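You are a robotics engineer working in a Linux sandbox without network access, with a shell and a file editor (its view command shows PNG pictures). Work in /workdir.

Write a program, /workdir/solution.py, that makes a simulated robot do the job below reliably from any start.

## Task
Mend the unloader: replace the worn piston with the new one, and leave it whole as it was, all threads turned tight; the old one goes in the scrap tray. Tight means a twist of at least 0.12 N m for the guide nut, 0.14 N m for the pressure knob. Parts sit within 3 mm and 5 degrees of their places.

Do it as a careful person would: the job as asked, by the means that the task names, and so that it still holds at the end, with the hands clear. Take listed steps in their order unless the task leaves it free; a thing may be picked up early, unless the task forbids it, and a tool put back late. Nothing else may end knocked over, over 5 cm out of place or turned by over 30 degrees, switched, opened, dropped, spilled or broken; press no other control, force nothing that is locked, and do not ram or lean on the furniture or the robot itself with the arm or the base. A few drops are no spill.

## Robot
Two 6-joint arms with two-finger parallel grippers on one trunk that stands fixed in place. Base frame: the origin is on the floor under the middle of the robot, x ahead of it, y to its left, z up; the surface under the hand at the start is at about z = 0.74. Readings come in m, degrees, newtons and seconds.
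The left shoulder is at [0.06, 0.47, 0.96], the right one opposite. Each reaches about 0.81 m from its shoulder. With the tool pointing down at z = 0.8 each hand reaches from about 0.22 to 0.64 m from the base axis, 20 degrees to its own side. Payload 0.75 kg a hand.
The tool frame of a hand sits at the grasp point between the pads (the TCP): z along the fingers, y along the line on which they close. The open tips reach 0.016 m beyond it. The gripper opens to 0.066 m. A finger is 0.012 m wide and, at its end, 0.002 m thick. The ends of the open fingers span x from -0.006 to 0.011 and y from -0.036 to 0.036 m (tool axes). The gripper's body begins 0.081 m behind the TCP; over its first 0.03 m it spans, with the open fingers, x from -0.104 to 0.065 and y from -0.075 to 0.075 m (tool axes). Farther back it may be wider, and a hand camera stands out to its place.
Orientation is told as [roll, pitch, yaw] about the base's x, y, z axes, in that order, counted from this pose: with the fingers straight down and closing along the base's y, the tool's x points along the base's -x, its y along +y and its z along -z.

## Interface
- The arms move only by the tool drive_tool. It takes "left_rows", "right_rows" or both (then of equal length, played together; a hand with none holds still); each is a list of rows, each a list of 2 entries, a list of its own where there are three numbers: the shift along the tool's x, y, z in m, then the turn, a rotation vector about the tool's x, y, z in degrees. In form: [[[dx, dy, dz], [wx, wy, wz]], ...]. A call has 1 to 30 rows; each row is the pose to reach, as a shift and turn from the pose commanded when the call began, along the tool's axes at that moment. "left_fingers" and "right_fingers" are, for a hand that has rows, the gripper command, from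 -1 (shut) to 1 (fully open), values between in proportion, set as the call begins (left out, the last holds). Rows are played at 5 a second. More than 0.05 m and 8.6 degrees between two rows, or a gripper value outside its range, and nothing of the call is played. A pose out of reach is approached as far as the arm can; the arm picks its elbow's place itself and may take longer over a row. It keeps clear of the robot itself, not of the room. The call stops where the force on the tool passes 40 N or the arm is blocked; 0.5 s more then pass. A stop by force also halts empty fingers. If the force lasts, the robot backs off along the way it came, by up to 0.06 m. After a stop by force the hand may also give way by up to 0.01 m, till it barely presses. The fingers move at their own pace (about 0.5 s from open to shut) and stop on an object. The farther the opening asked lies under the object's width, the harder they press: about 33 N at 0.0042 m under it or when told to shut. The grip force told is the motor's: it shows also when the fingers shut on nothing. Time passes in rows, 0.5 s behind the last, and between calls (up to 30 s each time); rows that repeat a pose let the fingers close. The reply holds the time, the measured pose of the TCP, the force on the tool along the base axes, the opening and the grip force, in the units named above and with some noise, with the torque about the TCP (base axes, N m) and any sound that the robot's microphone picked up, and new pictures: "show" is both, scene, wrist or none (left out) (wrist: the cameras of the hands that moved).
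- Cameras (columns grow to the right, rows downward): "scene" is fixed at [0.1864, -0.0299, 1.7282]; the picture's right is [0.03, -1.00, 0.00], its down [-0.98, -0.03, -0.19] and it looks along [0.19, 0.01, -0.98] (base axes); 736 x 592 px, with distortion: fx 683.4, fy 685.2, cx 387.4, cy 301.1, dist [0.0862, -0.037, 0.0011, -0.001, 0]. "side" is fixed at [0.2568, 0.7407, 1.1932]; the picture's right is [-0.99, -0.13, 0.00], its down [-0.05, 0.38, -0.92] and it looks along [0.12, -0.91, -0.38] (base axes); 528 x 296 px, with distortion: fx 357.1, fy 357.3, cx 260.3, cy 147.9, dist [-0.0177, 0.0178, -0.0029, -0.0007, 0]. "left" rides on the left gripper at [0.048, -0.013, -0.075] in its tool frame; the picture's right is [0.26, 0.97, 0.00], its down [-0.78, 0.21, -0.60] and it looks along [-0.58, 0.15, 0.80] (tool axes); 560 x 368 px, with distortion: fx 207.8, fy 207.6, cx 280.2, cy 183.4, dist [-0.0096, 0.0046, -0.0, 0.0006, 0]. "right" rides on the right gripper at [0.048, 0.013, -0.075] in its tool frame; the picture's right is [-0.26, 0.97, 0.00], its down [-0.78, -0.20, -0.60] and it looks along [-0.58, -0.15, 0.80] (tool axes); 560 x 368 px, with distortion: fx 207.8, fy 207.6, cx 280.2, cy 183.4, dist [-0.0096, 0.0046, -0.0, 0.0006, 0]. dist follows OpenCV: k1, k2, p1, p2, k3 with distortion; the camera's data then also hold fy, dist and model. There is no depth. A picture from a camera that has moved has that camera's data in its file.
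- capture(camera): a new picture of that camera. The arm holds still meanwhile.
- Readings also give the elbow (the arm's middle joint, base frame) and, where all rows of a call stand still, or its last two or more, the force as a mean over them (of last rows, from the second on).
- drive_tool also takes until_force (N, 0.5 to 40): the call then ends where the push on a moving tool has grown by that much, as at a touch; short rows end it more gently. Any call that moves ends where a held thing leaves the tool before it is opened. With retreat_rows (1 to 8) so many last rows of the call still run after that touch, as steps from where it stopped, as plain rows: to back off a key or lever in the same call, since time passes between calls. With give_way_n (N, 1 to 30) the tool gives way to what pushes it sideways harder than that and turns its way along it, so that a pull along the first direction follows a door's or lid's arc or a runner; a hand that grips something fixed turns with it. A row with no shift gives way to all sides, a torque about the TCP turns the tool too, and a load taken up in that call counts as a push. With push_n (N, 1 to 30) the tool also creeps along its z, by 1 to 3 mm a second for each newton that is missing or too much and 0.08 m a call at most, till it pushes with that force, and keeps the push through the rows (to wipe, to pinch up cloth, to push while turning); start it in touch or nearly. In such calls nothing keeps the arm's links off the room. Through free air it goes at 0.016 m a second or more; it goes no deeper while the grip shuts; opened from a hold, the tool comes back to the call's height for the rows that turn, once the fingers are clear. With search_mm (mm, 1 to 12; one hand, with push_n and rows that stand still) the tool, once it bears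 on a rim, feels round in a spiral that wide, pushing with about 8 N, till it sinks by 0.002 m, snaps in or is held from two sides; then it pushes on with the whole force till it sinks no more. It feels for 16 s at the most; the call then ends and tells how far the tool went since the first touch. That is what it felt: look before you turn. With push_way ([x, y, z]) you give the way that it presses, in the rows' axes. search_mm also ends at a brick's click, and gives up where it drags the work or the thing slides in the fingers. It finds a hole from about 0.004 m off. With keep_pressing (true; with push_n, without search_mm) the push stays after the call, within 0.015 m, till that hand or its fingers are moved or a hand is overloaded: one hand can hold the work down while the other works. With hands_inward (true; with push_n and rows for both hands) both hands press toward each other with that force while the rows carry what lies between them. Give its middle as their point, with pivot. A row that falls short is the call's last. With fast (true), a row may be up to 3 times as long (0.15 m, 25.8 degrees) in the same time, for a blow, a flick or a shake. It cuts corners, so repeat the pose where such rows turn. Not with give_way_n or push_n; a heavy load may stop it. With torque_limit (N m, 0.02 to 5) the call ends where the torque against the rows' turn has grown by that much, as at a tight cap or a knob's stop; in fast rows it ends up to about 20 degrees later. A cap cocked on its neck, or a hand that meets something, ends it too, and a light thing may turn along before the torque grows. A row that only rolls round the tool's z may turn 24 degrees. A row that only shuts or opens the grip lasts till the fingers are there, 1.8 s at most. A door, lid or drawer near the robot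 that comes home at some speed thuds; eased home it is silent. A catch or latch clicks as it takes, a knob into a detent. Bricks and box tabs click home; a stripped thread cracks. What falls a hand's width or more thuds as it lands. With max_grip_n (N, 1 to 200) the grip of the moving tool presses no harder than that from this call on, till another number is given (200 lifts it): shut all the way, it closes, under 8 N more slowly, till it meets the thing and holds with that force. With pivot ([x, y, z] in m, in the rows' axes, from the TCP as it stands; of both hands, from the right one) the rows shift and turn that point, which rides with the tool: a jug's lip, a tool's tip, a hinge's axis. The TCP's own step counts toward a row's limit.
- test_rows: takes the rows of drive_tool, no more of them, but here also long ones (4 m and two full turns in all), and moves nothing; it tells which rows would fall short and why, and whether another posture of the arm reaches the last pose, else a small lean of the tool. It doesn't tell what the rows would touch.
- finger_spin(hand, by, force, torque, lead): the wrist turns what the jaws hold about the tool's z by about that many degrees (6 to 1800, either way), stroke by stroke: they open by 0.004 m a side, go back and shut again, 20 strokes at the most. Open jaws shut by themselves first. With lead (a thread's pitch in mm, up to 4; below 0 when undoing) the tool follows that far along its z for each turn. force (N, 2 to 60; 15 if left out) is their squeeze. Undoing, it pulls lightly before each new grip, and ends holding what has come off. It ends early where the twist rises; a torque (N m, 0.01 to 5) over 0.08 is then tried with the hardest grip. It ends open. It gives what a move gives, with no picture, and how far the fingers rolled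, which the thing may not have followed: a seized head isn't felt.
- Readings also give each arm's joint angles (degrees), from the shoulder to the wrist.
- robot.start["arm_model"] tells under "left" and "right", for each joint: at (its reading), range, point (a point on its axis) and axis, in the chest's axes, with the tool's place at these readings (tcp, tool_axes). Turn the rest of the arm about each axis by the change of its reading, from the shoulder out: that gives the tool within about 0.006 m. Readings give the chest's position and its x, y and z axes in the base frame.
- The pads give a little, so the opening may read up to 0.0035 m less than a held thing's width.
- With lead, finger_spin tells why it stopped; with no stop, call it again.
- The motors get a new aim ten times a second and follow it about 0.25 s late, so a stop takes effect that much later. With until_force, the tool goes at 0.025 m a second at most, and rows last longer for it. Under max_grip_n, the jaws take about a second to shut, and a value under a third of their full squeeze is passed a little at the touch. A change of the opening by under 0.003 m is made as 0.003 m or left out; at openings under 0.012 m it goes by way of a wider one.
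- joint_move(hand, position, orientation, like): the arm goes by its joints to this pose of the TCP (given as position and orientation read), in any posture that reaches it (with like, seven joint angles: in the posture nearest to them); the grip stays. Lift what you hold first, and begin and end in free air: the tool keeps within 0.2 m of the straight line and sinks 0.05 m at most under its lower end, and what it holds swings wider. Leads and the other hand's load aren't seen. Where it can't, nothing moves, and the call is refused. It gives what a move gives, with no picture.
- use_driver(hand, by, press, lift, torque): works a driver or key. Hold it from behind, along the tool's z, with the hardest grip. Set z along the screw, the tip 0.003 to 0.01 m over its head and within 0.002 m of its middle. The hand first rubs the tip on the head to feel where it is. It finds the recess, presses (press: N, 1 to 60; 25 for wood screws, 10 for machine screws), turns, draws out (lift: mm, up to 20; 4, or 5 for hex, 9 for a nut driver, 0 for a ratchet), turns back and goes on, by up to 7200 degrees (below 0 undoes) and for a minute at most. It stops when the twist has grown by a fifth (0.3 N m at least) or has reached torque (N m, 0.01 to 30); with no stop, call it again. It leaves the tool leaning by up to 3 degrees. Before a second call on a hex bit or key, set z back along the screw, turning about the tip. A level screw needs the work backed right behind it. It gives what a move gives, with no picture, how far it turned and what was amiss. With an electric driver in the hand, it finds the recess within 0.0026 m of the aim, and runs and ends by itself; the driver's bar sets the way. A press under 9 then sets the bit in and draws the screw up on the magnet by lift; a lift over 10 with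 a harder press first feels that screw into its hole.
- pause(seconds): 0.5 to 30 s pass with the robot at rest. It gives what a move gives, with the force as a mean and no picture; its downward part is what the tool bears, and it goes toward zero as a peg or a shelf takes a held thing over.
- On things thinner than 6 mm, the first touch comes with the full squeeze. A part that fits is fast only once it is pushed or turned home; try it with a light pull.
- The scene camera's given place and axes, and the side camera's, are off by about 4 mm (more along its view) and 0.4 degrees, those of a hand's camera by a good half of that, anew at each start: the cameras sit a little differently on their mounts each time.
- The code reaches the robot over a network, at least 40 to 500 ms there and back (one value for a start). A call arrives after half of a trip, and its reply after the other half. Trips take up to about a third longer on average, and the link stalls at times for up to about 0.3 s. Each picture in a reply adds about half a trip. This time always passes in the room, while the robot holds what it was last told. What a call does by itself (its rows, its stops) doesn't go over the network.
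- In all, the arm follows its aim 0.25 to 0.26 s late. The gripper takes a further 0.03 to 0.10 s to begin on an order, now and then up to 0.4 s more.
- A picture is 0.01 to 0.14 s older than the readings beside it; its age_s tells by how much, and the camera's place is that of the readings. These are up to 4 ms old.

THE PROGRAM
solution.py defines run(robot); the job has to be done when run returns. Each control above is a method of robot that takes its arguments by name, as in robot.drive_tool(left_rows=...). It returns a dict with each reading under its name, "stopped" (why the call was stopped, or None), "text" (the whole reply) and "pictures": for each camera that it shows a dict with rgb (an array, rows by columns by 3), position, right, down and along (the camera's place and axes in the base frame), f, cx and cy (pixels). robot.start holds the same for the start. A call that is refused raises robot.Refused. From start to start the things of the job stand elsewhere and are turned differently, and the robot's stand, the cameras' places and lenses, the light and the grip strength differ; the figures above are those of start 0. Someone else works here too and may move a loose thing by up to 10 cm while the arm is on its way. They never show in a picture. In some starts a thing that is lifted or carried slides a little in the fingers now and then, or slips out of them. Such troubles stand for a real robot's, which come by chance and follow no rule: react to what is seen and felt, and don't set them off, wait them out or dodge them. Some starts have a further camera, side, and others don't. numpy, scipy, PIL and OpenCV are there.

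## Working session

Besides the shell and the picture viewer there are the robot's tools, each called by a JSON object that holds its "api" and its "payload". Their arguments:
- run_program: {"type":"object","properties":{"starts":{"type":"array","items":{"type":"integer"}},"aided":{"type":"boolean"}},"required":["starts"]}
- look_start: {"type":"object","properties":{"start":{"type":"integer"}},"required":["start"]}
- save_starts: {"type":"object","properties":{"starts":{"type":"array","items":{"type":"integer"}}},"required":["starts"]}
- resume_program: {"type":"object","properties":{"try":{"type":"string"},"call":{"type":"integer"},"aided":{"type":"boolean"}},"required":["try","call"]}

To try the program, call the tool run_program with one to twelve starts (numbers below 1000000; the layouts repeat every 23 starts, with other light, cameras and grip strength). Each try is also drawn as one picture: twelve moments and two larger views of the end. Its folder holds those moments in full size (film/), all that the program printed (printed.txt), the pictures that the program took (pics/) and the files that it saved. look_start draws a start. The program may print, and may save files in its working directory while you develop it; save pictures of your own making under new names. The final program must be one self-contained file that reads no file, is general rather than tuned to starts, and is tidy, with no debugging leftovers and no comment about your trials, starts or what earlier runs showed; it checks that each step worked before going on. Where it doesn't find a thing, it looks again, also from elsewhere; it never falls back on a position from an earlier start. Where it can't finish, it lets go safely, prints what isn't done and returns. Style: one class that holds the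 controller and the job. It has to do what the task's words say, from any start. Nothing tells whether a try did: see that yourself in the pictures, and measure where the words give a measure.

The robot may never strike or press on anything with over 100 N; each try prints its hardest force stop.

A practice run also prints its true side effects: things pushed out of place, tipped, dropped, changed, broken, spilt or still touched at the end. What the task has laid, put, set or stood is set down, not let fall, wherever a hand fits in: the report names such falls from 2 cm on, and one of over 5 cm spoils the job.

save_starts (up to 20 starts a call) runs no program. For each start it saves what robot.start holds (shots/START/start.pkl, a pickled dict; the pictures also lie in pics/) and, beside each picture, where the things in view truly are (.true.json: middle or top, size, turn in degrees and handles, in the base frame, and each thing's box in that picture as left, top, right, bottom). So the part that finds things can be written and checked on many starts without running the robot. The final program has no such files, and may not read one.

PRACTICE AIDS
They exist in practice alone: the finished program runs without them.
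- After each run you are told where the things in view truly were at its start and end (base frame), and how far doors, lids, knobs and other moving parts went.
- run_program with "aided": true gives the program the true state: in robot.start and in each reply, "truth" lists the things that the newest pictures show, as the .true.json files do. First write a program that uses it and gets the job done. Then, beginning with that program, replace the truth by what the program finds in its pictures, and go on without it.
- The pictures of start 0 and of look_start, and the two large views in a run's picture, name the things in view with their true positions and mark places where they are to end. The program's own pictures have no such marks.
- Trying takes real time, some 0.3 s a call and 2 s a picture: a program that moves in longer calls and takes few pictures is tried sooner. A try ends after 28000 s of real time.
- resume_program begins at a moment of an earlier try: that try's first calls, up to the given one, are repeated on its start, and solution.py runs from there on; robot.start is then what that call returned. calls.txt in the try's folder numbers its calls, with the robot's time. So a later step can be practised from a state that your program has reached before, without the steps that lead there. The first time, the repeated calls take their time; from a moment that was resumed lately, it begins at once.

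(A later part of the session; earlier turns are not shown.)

```bash
cd /workdir && sed -n 1,520p main.py
```

```text
"""Mends the unloader: strips it, scraps the worn piston, fits the new one and builds it up again."""
from functools import lru_cache
from itertools import product
from types import SimpleNamespace as Record

import cv2
import numpy as np
from scipy.ndimage import gaussian_filter1d, map_coordinates
from scipy.spatial import ConvexHull
from scipy.spatial.transform import Rotation

inv, norm = np.linalg.inv, np.linalg.norm
MM, DEG = 0.001, np.pi / 180
HANDS = ("left", "right")
TABLE = 0.74
UP = np.array([0.0, 0.0, 1.0])
DOWN = np.diag([-1.0, 1.0, -1.0])


# ---------------------------------------------------------------- poses (4 x 4 matrices)

def spin(vector):
    return cv2.Rodrigues(np.asarray(vector, float))[0]


def frame(place=(0, 0, 0), axes=np.eye(3)):
    pose = np.eye(4)
    pose[:3, :3], pose[:3, 3] = axes, place
    return pose


def nudge(x):
    return frame(x[:3], spin(x[3:6]))


def upright(place, yaw=0.0):
    return frame(place, spin(UP * yaw))


def pointing(place, yaw, lean=0.0):
    """A tool pose with the fingers down, their tips leaning towards the heading yaw."""
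    return frame(place, spin(UP * yaw) @ spin([0, -lean, 0]) @ DOWN)


def heading(pose):
    return np.arctan2(-pose[0, 1], pose[1, 1])


def carry(pose, points):
    return np.asarray(points) @ pose[:3, :3].T + pose[:3, 3]


def gap(goal, pose):
    """The shift and the turn, along the base's axes, that lead from pose to goal."""
    turn = Rotation.from_matrix(goal[:3, :3] @ pose[:3, :3].T).as_rotvec()
    return np.r_[goal[:3, 3] - pose[:3, 3], turn]


def shifted(pose, step):
    return frame(pose[:3, 3] + step[:3], pose[:3, :3] if len(step) == 3 else spin(step[3:]) @ pose[:3, :3])


def at_height(pose, z):
    return shifted(pose, UP * (z - pose[2, 3]))


def squared(axes):
    u, _, v = np.linalg.svd(np.array(axes, float).T)
    return u @ v


def wrapped(angle, period=2 * np.pi):
    return (angle + period / 2) % period - period / 2


def line(start, goal, pace):
    """Poses from start to goal, a row each, with a half step at either end."""
    way = gap(goal, start)
    count = max(norm(way[:3]) / pace, norm(way[3:]) / (7 * DEG))
    if count <= 1:
        return [goal]
    count = int(np.ceil(count))
    return [shifted(start, way * part / count) for part in np.r_[0.5, np.ones(count - 1), 0.5].cumsum()]


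# ---------------------------------------------------------------- shapes (lists of convex solids, sizes in mm)

def solid(corners, tone, edged=True):
    """A convex body. Its tone names the picture channel in which its outline is sought."""
    corners = np.asarray(corners, float)
    hull = ConvexHull(corners)
    planes, face = np.unique(np.round(hull.equations, 7) + 0.0, axis=0, return_inverse=True)
    edges = [(tri[k - 1], tri[k - 2], face[i], face[near[k]])
             for i, (tri, near) in enumerate(zip(hull.simplices, hull.neighbors))
             for k in range(3) if near[k] > i and face[i] != face[near[k]]]
    return Record(corners=corners, planes=planes, edges=np.array(edges), tone=tone, edged=edged)


def block(xs, ys, zs, tone, edged=True):
    return solid([[x * MM, y * MM, z * MM] for x in xs for y in ys for z in zs], tone, edged)


def lathe(profile, tone, edged=True, sides=24, pose=np.eye(4)):
    a = np.arange(sides) * 2 * np.pi / sides
    rings = [np.c_[r * np.cos(a), r * np.sin(a), np.full(sides, z)] for r, z in profile]
    return solid(carry(pose, np.concatenate(rings) * MM), tone, edged)


def placed(solids, pose, edged=True):
    out = []
    for s in solids:
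        normals = s.planes[:, :3] @ pose[:3, :3].T
        planes = np.c_[normals, s.planes[:, 3] - normals @ pose[:3, 3]]
        out.append(Record(corners=carry(pose, s.corners), planes=planes, edges=s.edges, tone=s.tone,
                          edged=s.edged and edged))
    return out


def finger_solids(opening, tone, margin=0.0, length=20):
    """The two fingers in the tool frame, from their tips to length behind the TCP."""
    out = []
    for side in (1, -1):
        rings = []
        for z in (16.3 + margin, -length):
            t = (16.3 - z) / 36.3
            xs = (8.7 + 7.3 * t + margin, -1.1 - 12.7 * t - margin)
            ys = (3.4 * t - margin, 1.8 + 15.7 * t + margin)
            rings += [[x * MM, side * (opening / 2 + y * MM) - 0.5 * MM, z * MM] for x in xs for y in ys]
        out.append(solid(rings, tone, margin == 0))
    return out


@lru_cache
def hand_points(opening):
    """Points on the underside of the fingers, their rail and the brackets before and behind it (tool frame)."""
    fingers = [[x, side * (opening / 2 / MM + y), 16 - t] for t in range(0, 73, 8) for side in (1, -1)
               for x in np.linspace(-1 - 0.38 * t, 9 + 0.28 * t, 5) for y in np.linspace(0, 2 + 0.35 * t, 3)]
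    rail = [[x, y, -73] for x in (-22, -7, 7, 22) for y in range(-75, 76, 15)]
    brackets = [[x, y, z] for x, z in ((65, -80), (57, -69), (42, -76), (-104, -100), (-88, -95), (-72, -100),
                                       (-56, -105), (-40, -105)) for y in range(-28, 29, 14)]
    return np.array(fingers + rail + brackets) * MM


PORTS = frame((0, 0, 26 * MM), spin([np.pi / 2, 0, 0]))
VALVE = [block((-52, 52), (-65, 65), (0, 8), "dark"),
         block((19.5, 32.8), (-29.8, 29.8), (8, 33.7), "blue"),
         block((-32.8, -19.5), (-29.8, 29.8), (8, 33.7), "blue"),
         block((-19.4, 19.4), (-22.2, 22.2), (8, 39.3), "brass"),
         lathe([(12.4, -33.3), (12.4, 33.3)], "brass", True, 6, PORTS),
         lathe([(7.5, -47.4), (7.5, 47.4)], "brass", True, 16, PORTS),
         lathe([(20, 30), (20, 51)], "brass", False),
         lathe([(15, 50), (15, 66)], "brass", False),
         block((-39, 39), (-8, 8), (13, 29), "light", False)]
VALVE += [lathe([(7.2, 8), (7.2, 13.9)], "light", True, 12, frame((x * MM, y * MM, 0)))
          for x in (-40.8, 40.8) for y in (-53.8, 53.8)]
TRAY = [block((-60, 60), (-75, 75), (0, 4), "brass")]
TRAY += [block(xs, (-75, 75), (0, 26), "brass") for xs in ((-60, -56), (56, 60))]
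TRAY += [block((-60, 60), ys, (0, 26), "brass") for ys in ((-75, -71), (71, 75))]
TRAY_FLOOR = 4 * MM
KNOB = [lathe([(19.9, 0), (19.9, 26)], "red", sides=32),
        lathe([(20.6, 26), (20.6, 61.7), (16.3, 66)], "red", sides=32)]
SPRING = [lathe([(9.2, 2.1), (10.2, 3.6), (10.2, 29.1), (9.2, 30.6)], "blue")]
NUT = [lathe([(8.5, 0), (8.5, 4)], "brass"),
       lathe([(13.8, 4), (13.8, 15.5), (12, 17)], "brass", True, 6, upright((0, 0, 0), 30 * DEG)),
       lathe([(5.2, -0.1), (5.2, 0.1)], "tip"), lathe([(5.2, 16.9), (5.2, 17.1)], "tip")]
NEW_PISTON = [lathe([(8.2, 0), (8.2, 17.4)], "steel", False), lathe([(8.7, 3.8), (8.7, 14.2)], "green"),
              lathe([(8.4, 17.5), (5, 20.5)], "light"), lathe([(5, 20.5), (5, 62.8), (4, 64)], "steel")]
WORN_PISTON = [lathe([(8.5, 0), (8.5, 17.5), (5, 20.5)], "rust"), lathe([(5, 20.5), (5, 62.8), (4, 64)], "rust")]


def make_part(name, shape, tone, width, pad, seat, loose=None, run=0, squeeze=200, flats=False, crisp=0.55):
    """width: opening when held; pad: height of the grip over the foot; seat, loose: height of the foot over
    the table when fitted, and when lying on its thread; run: degrees of thread; crisp: the share of its outline
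    that has to show before it is believed to have slid in the fingers."""
    corners = np.concatenate([s.corners for s in shape])
    return Record(name=name, shape=shape, tone=tone, width=width * MM, pad=pad * MM, seat=seat * MM,
                  loose=(loose or seat) * MM, run=run * DEG, squeeze=squeeze, flats=flats, crisp=crisp,
                  corners=corners, radius=norm(corners[:, :2], axis=1).max(), height=corners[:, 2].max(),
                  place="valve", pose=None, turned=run * DEG, missed=0)


def girth(part, level):
    """The width of the part where fingers meet it at that level over its foot."""
    met = [s.corners for s in part.shape if s.corners[:, 2].min() - 5 * MM < level < s.corners[:, 2].max() + 5 * MM]
    return 2 * norm(np.concatenate(met)[:, :2], axis=1).max()


def on_end(pose):
    return abs(pose[2, 2]) > 0.7


def standing(pose):
    return pose[2, 2] > 0.7


def middle(part, pose):
    return carry(pose, UP * part.height / 2)


def resting(part, axes, spot):
    """The part at rest on spot, on an end or on its side, whichever is nearest to axes."""
    level = axes[:, 2] * (UP if on_end(axes) else 1 - UP)
    level /= norm(level)
    centre = spot + UP * (part.height / 2 if on_end(axes) else part.radius)
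    return frame(centre - level * part.height / 2, spin(np.cross(axes[:, 2], level)) @ axes)


def attitudes(part, spot):
    """The ways in which the part may rest on spot, in groups: standing, lying, and upside down."""
    def turned(yaws, tilt, roll=0):
        return [resting(part, spin(UP * yaw * DEG) @ spin([0, tilt * DEG, 0]) @ spin(UP * roll * DEG), spot)
                for yaw in yaws]

    yaws = (0, 20, 40) if part.flats else (0,)
    groups = [turned(yaws, 0), turned(range(0, 360, 15), 90, 30)]
    return groups + [turned(yaws, 180)] * bool(part.run)


# ---------------------------------------------------------------- pictures

EDGE_BIAS = {"dark": -0.45, "blue": -0.5, "brass": -0.1, "red": 0.1, "light": -1.05}


def make_view(picture):
    """A picture with its camera, balanced to the grey of the table and split into tones."""
    rgb = picture["rgb"].astype(np.float32)
    light = rgb.mean(2)
    plain = (light > 50) & (light < 240) & (np.ptp(rgb, axis=2) < 0.3 * light)
    if not plain.any():
        plain = light > 0
    colour = rgb / np.median(rgb[plain] / light[plain][:, None], 0) / np.median(light[plain])
    r, g, b = np.moveaxis(colour, 2, 0)
    grey = colour.mean(2)
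    tones = {"dark": -grey, "tip": -grey, "light": grey, "steel": grey, "blue": 2 * (b - r), "brass": 1.5 * (g - b),
             "red": 1.5 * (r - 2 * g + b).clip(0), "green": 4 * np.minimum(g - r, g - b).clip(0) / (grey + 0.3),
             "rust": 1.5 * (r - g) / (grey + 0.2) - 0.5 * grey}
    lens = np.array([[picture["f"], 0, picture["cx"]], [0, picture.get("fy", picture["f"]), picture["cy"]], [0, 0, 1]])
    pose = frame(picture["position"], squared([picture["right"], picture["down"], picture["along"]]))
    return Record(pose=pose, lens=lens, dist=np.array(picture.get("dist", [0] * 5), float), rgb=picture["rgb"],
                  colour=colour, tones=tones, cover=[])


def project(view, points):
    """Pixels of points that are given in the camera's frame."""
    x, y = (points[:, :2] / np.maximum(points[:, 2:], 1e-4)).T
    k1, k2, p1, p2, k3 = view.dist
    q = x * x + y * y
    held = np.minimum(q, (np.hypot(*view.rgb.shape[:2]) * 0.6 / view.lens[0, 0]) ** 2)
    s = 1 + held * (k1 + held * (k2 + held * k3))
    bent = np.c_[x * s + 2 * p1 * x * y + p2 * (q + 2 * x * x), y * s + p1 * (q + 2 * y * y) + 2 * p2 * x * y]
    return bent * np.diag(view.lens)[:2] + view.lens[:2, 2]


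def rays(view, pixels):
    flat = cv2.undistortPoints(np.asarray(pixels, float).reshape(-1, 1, 2), view.lens, view.dist)[:, 0]
    return np.c_[flat, np.ones(len(flat))]


def sighted(view, points, z):
    """Where the lines of sight through points meet the level z."""
    eye = view.pose[:3, 3]
    return eye + (points - eye) * ((z - eye[2]) / np.minimum(points[..., 2:] - eye[2], -1e-3))


def first_hit(solids, ways):
    nearest, which = np.full(len(ways), np.inf), np.full(len(ways), -1)
    for i, s in enumerate(solids):
        slope = ways @ s.planes[:, :3].T
        slope[np.abs(slope) < 1e-12] = 1e-12
        reach = -s.planes[:, 3] / slope
        enter, leave = np.where(slope < 0, reach, 0).max(1), np.where(slope > 0, reach, np.inf).min(1)
        hit = (enter < leave) & (enter < nearest)
        nearest[hit], which[hit] = enter[hit], i
    return which


def outline(view, solids, spacing=2.0):
    """Points on the visible outlines of solids (camera frame), with their pixels and outward normals."""
    parts = [np.zeros((0, 8))]
    for i, s in enumerate(solids):
        if not s.edged or s.corners[:, 2].min() < 0.005:
            continue
        front = s.planes[:, 3] > 0
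        rim = s.edges[front[s.edges[:, 2]] != front[s.edges[:, 3]]]
        a, b = s.corners[rim[:, 0]], s.corners[rim[:, 1]]
        length = norm(project(view, a) - project(view, b), axis=1).clip(1e-6, 900)
        reach = np.cumsum(length)
        stops = np.arange(spacing / 2, length.sum(), spacing)
        k = np.searchsorted(reach, stops).clip(0, len(reach) - 1)
        points = b[k] + (a[k] - b[k]) * ((reach[k] - stops) / length[k])[:, None]
        pixels = project(view, points)
        normal = (project(view, points + 1e-3 * (b[k] - a[k])) - pixels)[:, ::-1] * [1, -1]
        normal /= norm(normal, axis=1)[:, None] + 1e-15
        normal *= np.sign(np.sum(normal * (pixels - project(view, s.corners.mean(0)[None])), 1))[:, None]
        parts.append(np.c_[np.full(len(k), i), points, pixels, normal])
    found = np.concatenate(parts)
    found = found[((found[:, 4:6] > 3) & (found[:, 4:6] < np.array(view.rgb.shape[1::-1]) - 4)).all(1)]
    tones = np.array([s.tone for s in solids] + ["table"])
    own = tones[found[:, 0].astype(int)]
    if len(found):
        inside, outside = (first_hit(solids, rays(view, found[:, 4:6] + d * found[:, 6:8])) for d in (-1.5, 2.0))
        clear = ((inside == found[:, 0]) & (tones[outside] != own) & (tones[outside] != "finger")
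                 & ((own != "dark") | (outside < 0)))
        found, own = found[clear], own[clear]
    return Record(points=found[:, 1:4], pixels=found[:, 4:6], normals=found[:, 6:8], tones=own)


def seek_edges(view, rim, reach):
    """For each outline point: how far along its normal the picture's edge lies, and how sure that is."""
    steps = np.arange(-reach - 2, reach + 2.01, 0.5)
    track = rim.pixels[:, None] + steps[None, :, None] * rim.normals[:, None]
    profile = np.zeros(track.shape[:2])
    for tone in set(rim.tones):
        own = rim.tones == tone
        profile[own] = map_coordinates(view.tones[tone], [track[own][..., 1], track[own][..., 0]], order=1,
                                       mode="nearest")
    fall = -2 * gaussian_filter1d(profile, 1.4, axis=1, order=1, mode="nearest")
    fall = np.where((rim.tones == "steel")[:, None], np.abs(fall), fall)
    inner = fall[:, 4:-4]
    peak = (inner >= fall[:, 3:-5]) & (inner >= fall[:, 5:-3])
    worth = (np.minimum(inner, 0.08) + 0.2 * inner) * np.exp(-0.5 * (steps[4:-4] / reach) ** 2)
    k = np.where(peak, worth, -1).argmax(1) + 4
    row = np.arange(len(k))
    a, b, c = fall[row, k - 1], fall[row, k], fall[row, k + 1]
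    offset = steps[k] + np.clip(0.25 * (a - c) / np.minimum(a - 2 * b + c, -1e-9), -0.5, 0.5)
    bias = np.array([EDGE_BIAS.get(tone, 0.0) for tone in rim.tones])
    return offset - bias, peak[row, k - 4] * np.clip((b - 0.015) / 0.05, 0, 1)


def fit(view, shape, pose, spread, reaches=(6, 4, 2.5, 2), start=np.zeros(6)):
    """Nudges pose, by about spread at the most, till the outline of shape lies on the picture's edges."""
    prior, x = np.diag(1 / np.square(spread)), np.array(start, float)
    before = inv(view.pose) @ pose
    for reach in reaches:
        rim = outline(view, placed(shape, before @ nudge(x)) + view.cover)
        if len(rim.points) < 5:
            return Record(pose=pose, x=x, count=0, share=0.0, information=prior)
        offset, trust = seek_edges(view, rim, reach)
        points = carry(inv(before @ nudge(x)), rim.points)

        def misses(x):
            return np.sum((project(view, carry(before @ nudge(x), points)) - rim.pixels) * rim.normals, 1) - offset

        for _ in range(4):
            miss = misses(x)
            slope = np.stack([(misses(x + 1e-6 * e) - miss) / 1e-6 for e in np.eye(6)], 1)
            weight = trust / (1 + (3 * miss / reach) ** 2) ** 2
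            information = slope.T @ (slope * weight[:, None]) + prior
            x = x - np.linalg.solve(information, slope.T @ (weight * miss) + prior @ x)
    good = (np.abs(misses(x)) < 1) & (trust > 0.3)
    return Record(pose=pose @ nudge(x), x=x, count=int(good.sum()), share=good.mean(), information=information,
                  points=points, good=good)


def best_guesses(view, shape, poses, motions, count):
    """The most promising of the poses that the motions (camera frame) make of the given ones."""
    height, width = view.rgb.shape[:2]
    slopes, scores = {}, np.zeros((len(poses), len(motions)))
    for score, pose in zip(scores, poses):
        rim = outline(view, placed(shape, inv(view.pose) @ pose) + view.cover, 3.0)
        for tone in set(rim.tones):
            if tone not in slopes:
                slopes[tone] = np.gradient(cv2.GaussianBlur(view.tones[tone], (0, 0), 1.8))
            own, (down, across) = rim.tones == tone, slopes[tone]
            points = np.einsum("kij,nj->kni", motions[:, :3, :3], rim.points[own]) + motions[:, None, :3, 3]
            u, v = project(view, points.reshape(-1, 3)).round().astype(int).T.reshape(2, len(motions), -1)
            x, y = u.clip(0, width - 1), v.clip(0, height - 1)
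            fall = -(across[y, x] * rim.normals[own, 0] + down[y, x] * rim.normals[own, 1])
            fall /= np.hypot(across[y, x], down[y, x]) + 0.02
            score += (fall * (fall if tone == "steel" else np.abs(fall)) * (x == u) * (y == v)).sum(1)
    where = project(view, motions[:, :3, :3] @ carry(inv(view.pose), poses[0][:3, 3]) + motions[:, :3, 3])
    best = []
    for _ in range(count):
        i, k = np.unravel_index(scores.argmax(), scores.shape)
        best.append(view.pose @ motions[k] @ inv(view.pose) @ poses[i])
        scores[i, norm(where - where[k], axis=1) < 5] = -np.inf
    return best


def matches(view, shape, poses, span):
    """Fits of shape, which rests about as at one of poses, within span of there."""
    grid = np.linspace(-span, span, 25)
    slides = np.array([frame(view.pose[:3, :3].T @ [a, b, 0]) for a in grid for b in grid])
    slack = 1e-5 if on_end(poses[0]) else 0.09
    spread = [0.01, 0.01, slack * 0.03, slack, slack, 0.2 if len(poses) > 1 else 1e-5]
    fits = []
    for guess in best_guesses(view, shape, poses, slides, 3):
        level = upright(guess[:3, 3])
        found = fit(view, placed(shape, inv(level) @ guess), level, spread)
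        found.pose = found.pose @ inv(level) @ guess
        fits.append(found)
    return fits


def merit(found):
    return found.count * found.share


def tinted(view, part, pose):
    """Whether the part's colour shows at pose."""
    own = placed([s for s in part.shape if s.tone == part.tone], inv(view.pose) @ pose)
    points = np.concatenate([s.corners + k * (s.corners.mean(0) - s.corners) for s in own for k in (0.1, 0.3)])
    pixels = project(view, points[first_hit(own + view.cover, points) < len(own)])
    values = map_coordinates(view.tones[part.tone], pixels.T[::-1], order=1)
    return (values > 0.08).sum() > 0.1 * len(points)


def recognise(view, part, groups, span):
    """The part's pose, if it shows within span of one of the poses in groups."""
    fits = [found for poses in groups for found in matches(view, part.shape, poses, span)
            if found.share > 0.45 and found.count > 20 and tinted(view, part, found.pose)]
    return max(fits, key=merit).pose if fits else None


# ---------------------------------------------------------------- maps of the table

CELL, CORNER, CELLS = 2 * MM, np.array([0.1, -0.6]), (350, 600)
GRID = np.dstack([np.indices(CELLS).transpose(1, 2, 0) * CELL + CORNER, np.full(CELLS, TABLE)])


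def cells(points):
    return np.round((np.asarray(points)[..., :2] - CORNER) / CELL).astype(np.int32)


def read_map(chart, points):
    row, column = np.moveaxis(cells(points).clip(0, np.array(CELLS) - 1), -1, 0)
    return chart[row, column]


def disc(radius):
    size = 2 * round(radius / CELL) + 1
    return cv2.getStructuringElement(cv2.MORPH_ELLIPSE, (size, size))


def grown(mask, radius):
    return cv2.dilate(mask.astype(np.uint8), disc(radius)) > 0


def depth(mask):
    """How far each cell lies inside of mask."""
    return cv2.distanceTransform(mask.astype(np.uint8), cv2.DIST_L2, 5) * CELL


def distances(point):
    return norm(GRID[..., :2] - point[:2], axis=2)


def overhead(view, image, height=0.0):
    """image as a map of what lies at that height over the table."""
    pixels = project(view, carry(inv(view.pose), (GRID + UP * height).reshape(-1, 3)))
    return cv2.remap(image, pixels.reshape(*CELLS, 2).astype(np.float32), None, cv2.INTER_LINEAR)


def relief(solids):
    heights = np.zeros(CELLS, np.float32)
    for s in sorted(solids, key=lambda s: s.corners[:, 2].max()):
        cv2.fillConvexPoly(heights, cv2.convexHull(cells(s.corners)[:, ::-1].copy()), s.corners[:, 2].max() - TABLE)
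    return heights


def hidden(view, solids):
    """The cells that solids hide from view."""
    mask = np.zeros(CELLS, np.uint8)
    for s in solids:
        cv2.fillConvexPoly(mask, cv2.convexHull(cells(sighted(view, s.corners, TABLE))[:, ::-1].copy()), 1)
    return mask > 0


def regions(mask, least=0.0):
    """The connected parts of mask that cover at least that area, largest first."""
    count, labels, stats, _ = cv2.connectedComponentsWithStats(mask.astype(np.uint8), connectivity=4)
    areas = stats[:, cv2.CC_STAT_AREA] * CELL ** 2
    return [labels == k for k in sorted(range(1, count), key=lambda k: -areas[k]) if areas[k] >= least]


def bare_table(view, valve):
    """The plain surface that surrounds the valve."""
    colour = np.log(overhead(view, cv2.GaussianBlur(view.colour, (0, 0), 0.8)) + 0.15)
    edges = cv2.morphologyEx(colour, cv2.MORPH_GRADIENT, disc(CELL)).max(2) > 0.1
    edges = cv2.morphologyEx(edges.astype(np.uint8), cv2.MORPH_CLOSE, disc(2 * CELL)) > 0
    around = np.abs(distances(valve[:3, 3]) - 0.11) < 0.03
    return max(regions(~edges, 0.003) or [~edges], key=lambda region: (region & around).sum())


def find_valve(view):
    """Tries the whole unloader on each red patch; the leaflet's drawings of it don't fit."""
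    shape = VALVE + placed(KNOB, frame(UP * 52 * MM))
    fits = []
    for patch in regions(overhead(view, view.tones["red"], 0.1) > 0.5, 6e-4)[:6]:
        fits += matches(view, shape, [upright(GRID[patch].mean(0), yaw * DEG) for yaw in range(-90, 90, 6)], 0.018)
    found = max(fits, key=merit, default=None)
    return found.pose if found and found.share > 0.55 and found.count > 80 else None


def find_tray(view):
    yellow = overhead(view, view.tones["brass"], 0.018) > 0.45
    filled = ~regions(~yellow)[0]
    for patch in regions(grown(depth(filled) > 20 * MM, 20 * MM), 0.006):
        centre, size, angle = cv2.minAreaRect(GRID[patch][:, :2].astype(np.float32) / MM)
        if norm(np.sort(size) - [120, 150]) < 25:
            return upright([*np.multiply(centre, MM), TABLE], (angle + 90 * (size[0] > size[1])) * DEG)
    return None


def blurred(chart, radius):
    return cv2.GaussianBlur(chart.astype(np.float32), (0, 0), radius / CELL)


def peaks(chart, least, count=3, apart=0.035):
    spots = []
    while len(spots) < count and chart.max() > least:
        spots.append(GRID.reshape(-1, 3)[chart.argmax()])
        chart = np.where(distances(spots[-1]) < apart, least, chart)
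    return spots


def piston_spots(view, strange):
    """Where the new piston may stand, best first: bright at both ends, unexplained, with little else around."""
    def bright(level):
        chart = cv2.morphologyEx(overhead(view, view.tones["light"], level), cv2.MORPH_TOPHAT, disc(26 * MM))
```

```bash
cd /workdir && sed -n 520,1010p main.py
```

```text
        chart = cv2.morphologyEx(overhead(view, view.tones["light"], level), cv2.MORPH_TOPHAT, disc(26 * MM))
        return chart * read_map(strange, sighted(view, GRID + UP * level, TABLE))

    body = bright(20 * MM)
    chart = np.sqrt(blurred(body, 4.3 * MM) * blurred(bright(64 * MM), 2.5 * MM)) - 1.5 * blurred(body, 16 * MM)
    return peaks(chart * read_map(blurred(~strange, 25 * MM) ** 3, sighted(view, GRID + UP * 20 * MM, TABLE)), 0.002)


def fresh_spots(view, first, part, known):
    """Spots in the part's colour that have appeared since the view first, and are none of the known solids."""
    changed = cv2.GaussianBlur(np.abs(view.colour - first.colour).max(2), (0, 0), 1) > 0.12
    chart = overhead(view, view.tones[part.tone].clip(0, 0.5) * changed, part.radius)
    chart *= read_map(~grown(hidden(view, known), 4 * MM), sighted(view, GRID + UP * part.radius, TABLE))
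    return peaks(blurred(chart, 5 * MM) * np.exp(-distances(part.pose[:3, 3]) / 0.3), 0.02)


# ---------------------------------------------------------------- an arm and its errors

JOINTS = [0, 1, 3, 4, 5, 6]
# Spread of the errors: six joint zeros, the camera's mount, the arm's base, and the sag of three joints.
ERROR_SPREAD = np.r_[[0.8 * DEG] * 3, [2.5 * DEG] * 3, [2.5 * MM] * 3, [0.25 * DEG] * 3,
                     [10 * MM] * 2, 3 * MM, [0.3 * DEG] * 2, 1 * DEG, [0.4 * DEG] * 3]


def make_arm(start, hand):
    """The arm's model. Its last joint counts about the tool's z, in whichever way it is read."""
    model = start["arm_model"][hand]
    chest = frame(start["chest position"], squared(start["chest axes"]))
    signs = np.r_[np.ones(5), np.sign(np.dot(model["axis"][6], model["tool_axes"][2]))]
    axes = np.array(model["axis"])[JOINTS] @ chest[:3, :3].T * signs[:, None]
    return Record(signs=signs, zero=np.radians(model["at"])[JOINTS] * signs,
                  limits=np.sort(np.radians(model["range"])[JOINTS] * signs[:, None]),
                  points=carry(chest, model["point"])[JOINTS], axes=axes / norm(axes, axis=1)[:, None],
                  tool=chest @ frame(model["tcp"], squared(model["tool_axes"])), error=np.zeros(len(ERROR_SPREAD)),
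                  aim=None, doubt=1.0, mount=None, fingers=None, sightings=[], ranges={})


def chain(arm, angles):
    """The tool's pose as the motors tell it, and its Jacobian."""
    pose, points, axes = np.eye(4), [], []
    for point, axis, turn in zip(arm.points, arm.axes, angles - arm.zero):
        points.append(carry(pose, point))
        axes.append(pose[:3, :3] @ axis)
        rotation = spin(axis * turn)
        pose = pose @ frame(point - rotation @ point, rotation)
    pose = pose @ arm.tool
    axes = np.array(axes)
    return pose, np.r_[np.cross(axes, pose[:3, 3] - points).T, axes.T]


def true_chain(arm, angles, error=None):
    """The same with the arm's errors taken in."""
    error = arm.error if error is None else error
    lever = chain(arm, angles)[1][2]
    bent = angles + error[:6]
    bent[[1, 2, 4]] += error[18:21] * lever[[1, 2, 4]] / [0.55, 0.3, 0.2]
    pose, slope = chain(arm, bent)
    base = frame(arm.points[1]) @ nudge(error[12:18]) @ frame(-arm.points[1])
    return base @ pose, slope


def solve(arm, goal, angles, kinematics=true_chain):
    """The joint angles near the given ones that reach goal, and whether they do. The elbow stays bent."""
    low, high = arm.limits[:, 0] + np.array([3, 3, 12, 3, 3, 3]) * DEG, arm.limits[:, 1] - 3 * DEG
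    for _ in range(30):
        pose, slope = kinematics(arm, angles)
        miss = gap(goal, pose)
        if np.abs(miss).max() < 2e-6:
            break
        step = np.linalg.solve(slope.T @ slope + 1e-6 * np.eye(6), slope.T @ miss)
        angles = np.clip(angles + step / max(1, np.abs(step).max() / 0.3), low, high)
    return angles, np.abs(miss).max() < 1e-4


def reaches(arm, goal):
    """Whether the arm gets there without being stretched out or having its wrist in line."""
    wrist = carry(goal @ inv(arm.tool), arm.points[4])
    if norm(wrist - arm.points[1]) > norm(arm.points[2] - arm.points[1]) + norm(arm.points[4] - arm.points[2]):
        return False
    angles, reached = solve(arm, goal, arm.zero)
    return reached and angles[2] > 28 * DEG and angles[4] > 20 * DEG


def bearing(arm, point):
    way = point[:2] - arm.points[1][:2]
    return np.arctan2(way[1], way[0])


def friction_band(arm, angles):
    """How far each joint's aim may lie below and above the joint before it follows."""
    lever = abs(chain(arm, angles)[1][2, 1])
    return np.array([[-0.15, -0.15 - 1.7 * lever, -0.35, -0.2, -0.2, -0.2],
                     [0.15, 0.1 + 0.9 * lever, 0.35, 0.2, 0.2, 0.2]]) * DEG


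def camera_pose(arm, angles, error=None):
    error = arm.error if error is None else error
    return true_chain(arm, angles, error)[0] @ nudge(error[6:12]) @ arm.mount


def whitener(found, shift, turn):
    return inv(np.linalg.cholesky(inv(found.information) + np.diag(np.square([shift] * 3 + [turn] * 3))))


def recalibrate(arm, valve):
    """Fits the arm's errors to what its camera has seen of the fingers and of the valve."""
    def misses(error):
        out = [error / ERROR_SPREAD, arm.fingers[1] @ (error[6:12] - arm.fingers[0])]
        for angles, seen, weight in arm.sightings:
            miss = weight @ gap(inv(seen) @ inv(camera_pose(arm, angles, error)) @ valve, np.eye(4))
            out.append(miss / (1 + miss @ miss / 30) ** 0.25)
        return np.concatenate(out)

    for _ in range(4):
        miss = misses(arm.error)
        slope = np.stack([(misses(arm.error + 1e-3 * e) - miss) / 1e-3 for e in np.diag(ERROR_SPREAD)], 1)
        arm.error = arm.error - ERROR_SPREAD * np.linalg.lstsq(slope, miss, rcond=None)[0]


# ---------------------------------------------------------------- the job

PAD = 8 * MM            # the pads grip this far beyond the TCP
SPARE = 17 * MM         # the fingers open this much wider than a part
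HOVER = TABLE + 0.142   # the TCP is this high when a part clears the valve
WRIST = 165 * DEG       # a stroke runs between minus and plus this wrist angle
TIGHT = 0.31            # twist to be read on a thread: twice what is asked, as the reading includes friction
# From easy to tight: the share of their mapped height that unknown things are given, the gap kept beside things
# and over them, and how much wider than a part the fingers open.
LEEWAYS = [Record(share=share, beside=beside * MM, over=over * MM, spare=spare * MM)
           for share, beside, over, spare in ((1, 4, 9, 15), (1, 4, 2, 15), (0.3, 2, 2, 9), (0.2, 0, 0, 5))]
LEANS = np.array([0, 10, 20, 30]) * DEG
CANTS = np.array([0, 15, -15, 30, -30]) * DEG
TURNS = np.array([0, 20, -20, 40, -40, 60, -60, 80, -80, 100, -100]) * DEG
FORTH, BACK = 48 * DEG, -42 * DEG   # leaning from one of these to the other tips a part by a quarter turn
# Views of the valve for calibration: turn from the arm's bearing, distance back, height, lean.
VANTAGES = [(0, 60, 180, 0), (45, 50, 160, 5), (-45, 50, 160, 5), (0, 80, 125, 10), (0, 0, 150, 0),
            (70, 60, 150, 10), (-70, 60, 150, 10), (0, 60, 140, 20), (20, 20, 145, 0)]
PROBES = [np.zeros(3)] + [spin(UP * turn * DEG) @ [radius * MM, 0, 0]
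                          for radius, first in ((2, 0), (3.6, 30)) for turn in first + np.r_[0, 180, 60, 240, 120, 300]]


def grasp_pose(part, yaw, lean=0.0, cant=0.0, level=None):
    """The tool's pose for taking the part at that level over its foot. It may be canted about the part's axis."""
    point = carry(part.pose, UP * (level or part.pad))
    return shifted(pointing(point, yaw, lean), np.r_[0, 0, 0, part.pose[:3, 2] * cant]) @ frame(-UP * PAD)


def headings(part, arm):
    """Sets of headings for the tool at which the fingers meet the part's sides, the better set first."""
    axis, ahead = part.pose[:3, 2], bearing(arm, part.pose[:3, 3])
    if not on_end(part.pose):
        return [np.arctan2(axis[1], axis[0]) + np.array([0, np.pi])]
    flats = ahead + wrapped(heading(part.pose) - ahead, 60 * DEG) + np.array([0, 60, -60]) * DEG
    return [flats] * part.flats + [ahead + TURNS]


def keeping_ways(part, arm):
    """Grasps that carry the part as it rests, the better ones first. The last take a lying part by its ends."""
    sides, lying = headings(part, arm), not on_end(part.pose)
    levels = np.array([0.6, 0.15, 0.85] if lying else [part.pad / part.height, 0.85]) * part.height
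    for level, cant, yaws, lean in product(levels, CANTS if lying else [0], sides, LEANS):
        yield Record(level=level, girth=girth(part, level), cant=cant, yaws=yaws, lean=lean, later=lean)
    for lean in LEANS if lying and part.height < 0.05 else []:
        yield Record(level=part.height / 2, girth=part.height, cant=0, yaws=sides[0] + np.pi / 2, lean=lean, later=lean)


def tipping_ways(part, arm):
    """Grasps that tip the part by a quarter turn towards standing."""
    yaws, level = headings(part, arm)[0], 0.6 * part.height
    for end, lean, later in () if standing(part.pose) else ((0, BACK, FORTH), (1, FORTH, BACK)):
        yield Record(level=level, girth=girth(part, level), cant=0, yaws=yaws if on_end(part.pose) else [yaws[end]],
                     lean=lean, later=later)


def off_table(tool, opening):
    return shifted(tool, UP * max(0, TABLE - MM - carry(tool, hand_points(opening))[:, 2].min()))


def gripped(tool, pose):
    """How a part at pose sits in the tool's frame once the fingers have squared and centred it."""
    hold = inv(tool) @ pose
    if abs(hold[1, 2]) > 0.7:
        return hold
    across, axis = np.array([0, 1, 0]), hold[:3, 2] * [1, 0, 1]
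    return frame(hold[:3, 3] * [1, 0, 1], squared([np.cross(across, axis), across, axis]))


def fit_held(view, part, pose):
    """Fits a held part as at pose, or else slid down in the fingers, or else also swung about the pads."""
    found = fit(view, part.shape, pose, [0.7 * MM, 0.5 * MM, 2 * MM, 0.3 * DEG, 0.7 * DEG, 1e-5])
    pads = view.tool @ frame(UP * PAD)
    nudges = np.array([frame(view.pose[:3, :3].T @ view.tool[:3, 0] * x * MM) for x in range(-4, 5)])
    for swings, play, gain in (([0], 0.7, 1.4), (range(-18, 19, 6), 4, 1.8)):
        if found.share > 0.85:
            break
        poses = [shifted(pads @ frame(axes=spin([0, swing * DEG, 0])) @ inv(pads) @ pose, -UP * slide)
                 for slide in np.arange(0, part.height - part.pad + PAD, 3 * MM) for swing in swings]
        fits = [fit(view, part.shape, guess, [2 * MM, 0.5 * MM, 3 * MM, 0.3 * DEG, play * DEG, 1e-5])
                for guess in best_guesses(view, part.shape, poses, nudges, 3)]
        better = [one for one in fits if one.share > part.crisp and merit(one) > gain * merit(found) + 3]
        found = max(better, key=merit, default=found)
    return found


def room(pose, points, heights):
    """The least height of points, which ride on pose, over what is under them."""
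    points = carry(pose, points)
    return (points[:, 2] - TABLE - read_map(heights, points)).min()


class Mender:
    """The controller and the job. A LookupError is a trouble to recover from, a RuntimeError ends the job."""

    def __init__(self, robot):
        self.robot, self.now = robot, robot.start
        self.knob = make_part("pressure knob", KNOB, "red", width=39.5, pad=15, seat=52, loose=58, run=1450)
        self.spring = make_part("spring", SPRING, "blue", width=20, pad=13, seat=79, squeeze=15)
        self.nut = make_part("guide nut", NUT, "brass", width=23.3, pad=15, seat=62, loose=65, run=1080, flats=True)
        self.worn = make_part("worn piston", WORN_PISTON, "rust", width=8.7, pad=38, seat=40, crisp=0.8)
        self.new = make_part("new piston", NEW_PISTON, "green", width=8.7, pad=38, seat=40)
        self.new.place = "lost"
        self.parts = [self.knob, self.spring, self.nut, self.worn, self.new]
        self.arms = {hand: make_arm(robot.start, hand) for hand in HANDS}
        self.hand = self.worker = self.valve = self.tray = None
        self.held = self.taken = self.hold = self.grip = None
        self.dangle = 0.0
        self.first = self.scene = self.bare = self.strange = None
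        self.ground, self.shunned = np.zeros((2, *CELLS), np.float32)

    # ------------------------------------------------------------ the steps

    def mend(self):
        steps = [("find the things", self.prepare)]
        for part in (self.knob, self.spring, self.nut):
            steps.append((f"take off the {part.name}", lambda part=part: self.take_off(part)))
        steps.append(("scrap the worn piston", lambda: self.bring(self.worn, "tray")))
        for part in (self.new, self.nut, self.spring, self.knob):
            steps.append((f"fit the {part.name}", lambda part=part: self.fit_part(part)))
        steps.append(("check the result", self.inspect))
        try:
            while steps:
                self.persist(steps[0][1])
                steps.pop(0)
            print("The unloader is mended.")
        except (RuntimeError, self.robot.Refused) as reason:
            print(f"Stopped: {reason}. Not done: {', '.join(name for name, _ in steps)}.")
            self.let_go()

    def persist(self, step):
        """Does the step, and takes it up again after each trouble."""
        for attempt in range(8):
            try:
                if attempt:
                    self.recover()
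                return step()
            except LookupError as trouble:
                print(f"Trouble: {trouble}.")
        raise RuntimeError("the troubles do not end")

    def prepare(self):
        for self.hand in HANDS:
            if self.arm.mount is None:
                self.find_fingers(make_view(self.robot.start["pictures"][self.hand]))
        for self.hand in HANDS:
            self.park()
        self.survey()
        if self.new.place == "lost":
            self.search(self.new)

    def take_off(self, part):
        if part.run and part.turned > 0:
            self.unscrew(part, part.turned + 100 * DEG)
        self.bring(part, "table")

    def fit_part(self, part):
        for _ in range(3):
            if not part.turned:
                self.bring(part, "valve")
            if not part.run or self.screw_on(part) and part.turned > 0.7 * part.run:
                return
            print(f"The {part.name} did not run down its thread; it comes off again.")
            self.take_off(part)
        raise RuntimeError(f"the {part.name} does not take its thread")

    def inspect(self):
        self.survey()
        if not self.tray_is_filled():
            self.worn.place = "lost"
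            self.bring(self.worn, "tray")
            self.park()

    def recover(self):
        """Frees the hand, maps the table anew and finds what has been lost."""
        if self.held:
            self.lift()
            self.bring(self.held, "table")
        elif self.now[self.hand + "_grip_force"] > 3 and self.opening() > 4 * MM:
            self.set_fingers(self.opening() + SPARE)
        self.survey()
        for part in self.parts:
            if part.place == "lost":
                self.search(part)

    def let_go(self):
        """Sets down what is held and takes the hand away."""
        try:
            if self.held:
                self.bring(self.held, "table")
            self.set_fingers(0.066)
            self.park()
        except (RuntimeError, LookupError, self.robot.Refused) as reason:
            print(f"The hand is not clear: {reason}.")

    # ------------------------------------------------------------ threads

    def unscrew(self, part, angle):
        self.approach_thread(part)
        while angle > 0:
            self.regrip(part, WRIST)
            turned = -self.roll(-WRIST - self.angles()[5])
            self.follow_thread(part, -turned)
            angle -= max(turned, 60 * DEG)
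        self.unwind(part)

    def screw_on(self, part):
        """Runs the part down its thread. Returns whether it ended tight."""
        self.approach_thread(part)
        tight = False
        for _ in range(int(part.run / (1.7 * WRIST)) + 4):
            self.regrip(part, -WRIST)
            self.follow_thread(part, self.roll(WRIST - self.angles()[5], torque_limit=0.08))
            tight = bool(self.now["stopped"]) and self.tighten(part)
            if tight:
                break
        self.unwind(part)
        return tight

    def tighten(self, part):
        if self.angles()[5] > WRIST - 45 * DEG:
            self.regrip(part, 0)
        self.set_fingers(0, 200)
        for _ in range(16):
            self.roll(2.5 * DEG)
            if self.twist() > TIGHT:
                self.send([self.arm.aim] * 3)
                if self.twist() > TIGHT - 0.04:
                    return True
        return False

    def twist(self):
        return self.now[self.hand + "_wrist_torque"][2]

    def approach_thread(self, part):
        self.use(self.worker)
        yaw = bearing(self.arm, self.valve[:3, 3])
        yaw += wrapped(heading(part.pose) - yaw, 60 * DEG) * part.flats
        self.travel(grasp_pose(part, yaw), part.width + SPARE)

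    def follow_thread(self, part, turned):
        part.turned = np.clip(part.turned + turned, 0, part.run)
        z = part.loose - (part.loose - part.seat) * part.turned / part.run
        part.pose = upright(self.valve[:3, 3] + UP * z, heading(self.pose()))
        if norm(gap(part.pose, self.pose() @ frame(UP * PAD))[:2]) > 6 * MM:
            raise LookupError(f"the fingers came off the {part.name}")

    def unwind(self, part, wrist=0.0):
        """Lets the part go and rolls the wrist to about that angle, from flat to flat."""
        self.set_fingers(part.width + SPARE)
        way = wrist - self.angles()[5]
        self.roll(np.trunc(way / (60 * DEG) + 0.08 * np.sign(way)) * 60 * DEG if part.flats else way)

    def regrip(self, part, wrist):
        self.unwind(part, wrist)
        for _ in range(5):
            self.settle(grasp_pose(part, heading(self.pose())), 0.9 * MM)
            self.set_fingers(0, 20)
            excess = self.opening() - part.width
            if abs(excess) < 2.2 * MM:
                return
            self.set_fingers(part.width + SPARE)
            if 0 < excess < 4.8 * MM:
                self.roll(-np.sign(self.angles()[5]) * 20 * DEG)
            else:
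                part.pose[2, 3] += np.sign(excess) * 3 * MM
        raise RuntimeError(f"the fingers get no proper grip on the {part.name}")

    # ------------------------------------------------------------ carrying

    def bring(self, part, place):
        """Takes the part to the valve, the tray or a free spot on the table, in as many moves as it needs."""
        seen = False
        for _ in range(24):
            if part.place == "lost":
                self.search(part)
            if part.place == "tray":
                return
            move = self.plan(part, "table" if self.held and place == "valve" else place)
            if move is None and not self.held and self.make_room(middle(part, part.pose), part):
                continue
            if move is None:
                break
            seen = seen and move.hand == self.hand and self.is_over(move.grasp)
            self.use(move.hand)
            if part.place == "table" and not seen:
                self.travel(self.hover(part, move), move.opening)
                self.locate(part)
                seen = True
                continue
            if not self.held:
                self.pick(part, move)
                if self.has_slid():
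                    continue
            self.put(part, move)
            seen = False
            if part.place == place and standing(part.pose):
                return
        raise RuntimeError(f"there is no way to bring the {part.name} to the {place}")

    def make_room(self, spot, part):
        """Moves another part away from spot, if one is near. Returns whether it did."""
        self.shun(spot, 0.13)
        others = [other for other in self.parts if other.place == "table" and other is not part]
        for other in sorted(others, key=lambda other: norm(other.pose[:3, 3] - spot)):
            if norm(other.pose[:3, 3] - spot) < 0.11 and self.plan(other, "table"):
                self.bring(other, "table")
                return True
        return False

    def shun(self, spot, radius):
        """From now on, parts are set down within radius of spot only for want of a better place."""
        self.shunned = np.maximum(self.shunned, 0.15 * (1 - distances(spot) / radius))

    def hover(self, part, move):
        top = carry(part.pose, part.corners)[:, 2].max()
        return self.cleared(at_height(move.grasp, max(top + 0.03, move.grasp[2, 3] + 0.02)), move.opening)

    def cleared(self, pose, opening):
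        """The pose, raised as far as the hand needs to be clear of all things."""
        return shifted(pose, UP * max(0.012 - room(pose, hand_points(opening), self.heights()), 0))

    def is_over(self, grasp):
        return norm(gap(grasp, self.pose())[:2]) < 9 * MM and grasp[:3, 2] @ self.pose()[:3, 2] > 0.97

    def nearest_hand(self, point):
        return min(HANDS, key=lambda hand: norm(self.arms[hand].points[1] - point))

    def plan(self, part, place):
        """The next move, if there is one: a hand, its grasp, and the place, pose and lean in which it leaves the
        part. It goes to the table where the part has to be stood up first or passed on to the other hand."""
        hands = [self.hand] if self.held else sorted(HANDS, key=lambda hand: hand != self.worker)
        taker = self.nearest_hand(self.tray[:3, 3]) if place == "tray" else self.worker
        leeways = [Record(**vars(one), heights=self.heights(part, one.share, one.beside)) for one in LEEWAYS]
        for leeway, target, tipping, hand in product(leeways, dict.fromkeys((place, "table")), (True, False), hands):
            if hand != self.worker and "valve" in (target, part.place):
                continue
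            if target == "valve" and not standing(part.pose) or target == "tray" and tipping:
                continue
            for move in [self.taken] if self.held else self.grasps(hand, part, tipping, leeway):
                if target == "valve" and move.lean > LEANS[2]:
                    continue
                for spot in self.spots(part, target, hand, move.lean, taker):
                    pose = self.release(part, move, spot, leeway)
                    if pose is not None:
                        return Record(**{**vars(move), "place": target, "pose": pose})
        return None

    def grasps(self, hand, part, tipping, leeway):
        """The ways in which the hand can take the part, each with the lean at which it is to let go."""
        for way in tipping_ways(part, self.arms[hand]) if tipping else keeping_ways(part, self.arms[hand]):
            opening = min(way.girth + leeway.spare, 0.066)
            tools = (off_table(grasp_pose(part, yaw, way.lean, way.cant, way.level), opening) for yaw in way.yaws)
            grasp = next((tool for tool in tools if self.can_stand(hand, tool, opening, leeway)), None)
            if grasp is not None:
                yield Record(hand=hand, grasp=grasp, hold=gripped(grasp, part.pose), lean=way.later, opening=opening,
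                             girth=way.girth)

    def release(self, part, move, spot, leeway):
        """A pose in which the move can leave the part on spot, or None. A part that is neither standing nor being
        tipped is left so that it can be tipped up."""
        hold = self.hold if self.held else move.hold
        for turn in TURNS:
            tool = pointing(spot, bearing(self.arms[move.hand], spot) + turn, move.lean)
            pose = resting(part, (tool @ hold)[:3, :3], spot)
            if not self.can_stand(move.hand, off_table(pose @ inv(hold), move.opening), move.opening, leeway):
                continue
            left = (Record(**{**vars(part), "pose": upright(spot, error * DEG) @ frame(-spot) @ pose})
                    for error in (-8, 8))
            if (standing(pose) or move.lean not in LEANS or spot[2] > TABLE
                    or all(any(self.grasps(move.hand, one, True, leeway)) for one in left)):
                return pose
        return None
```

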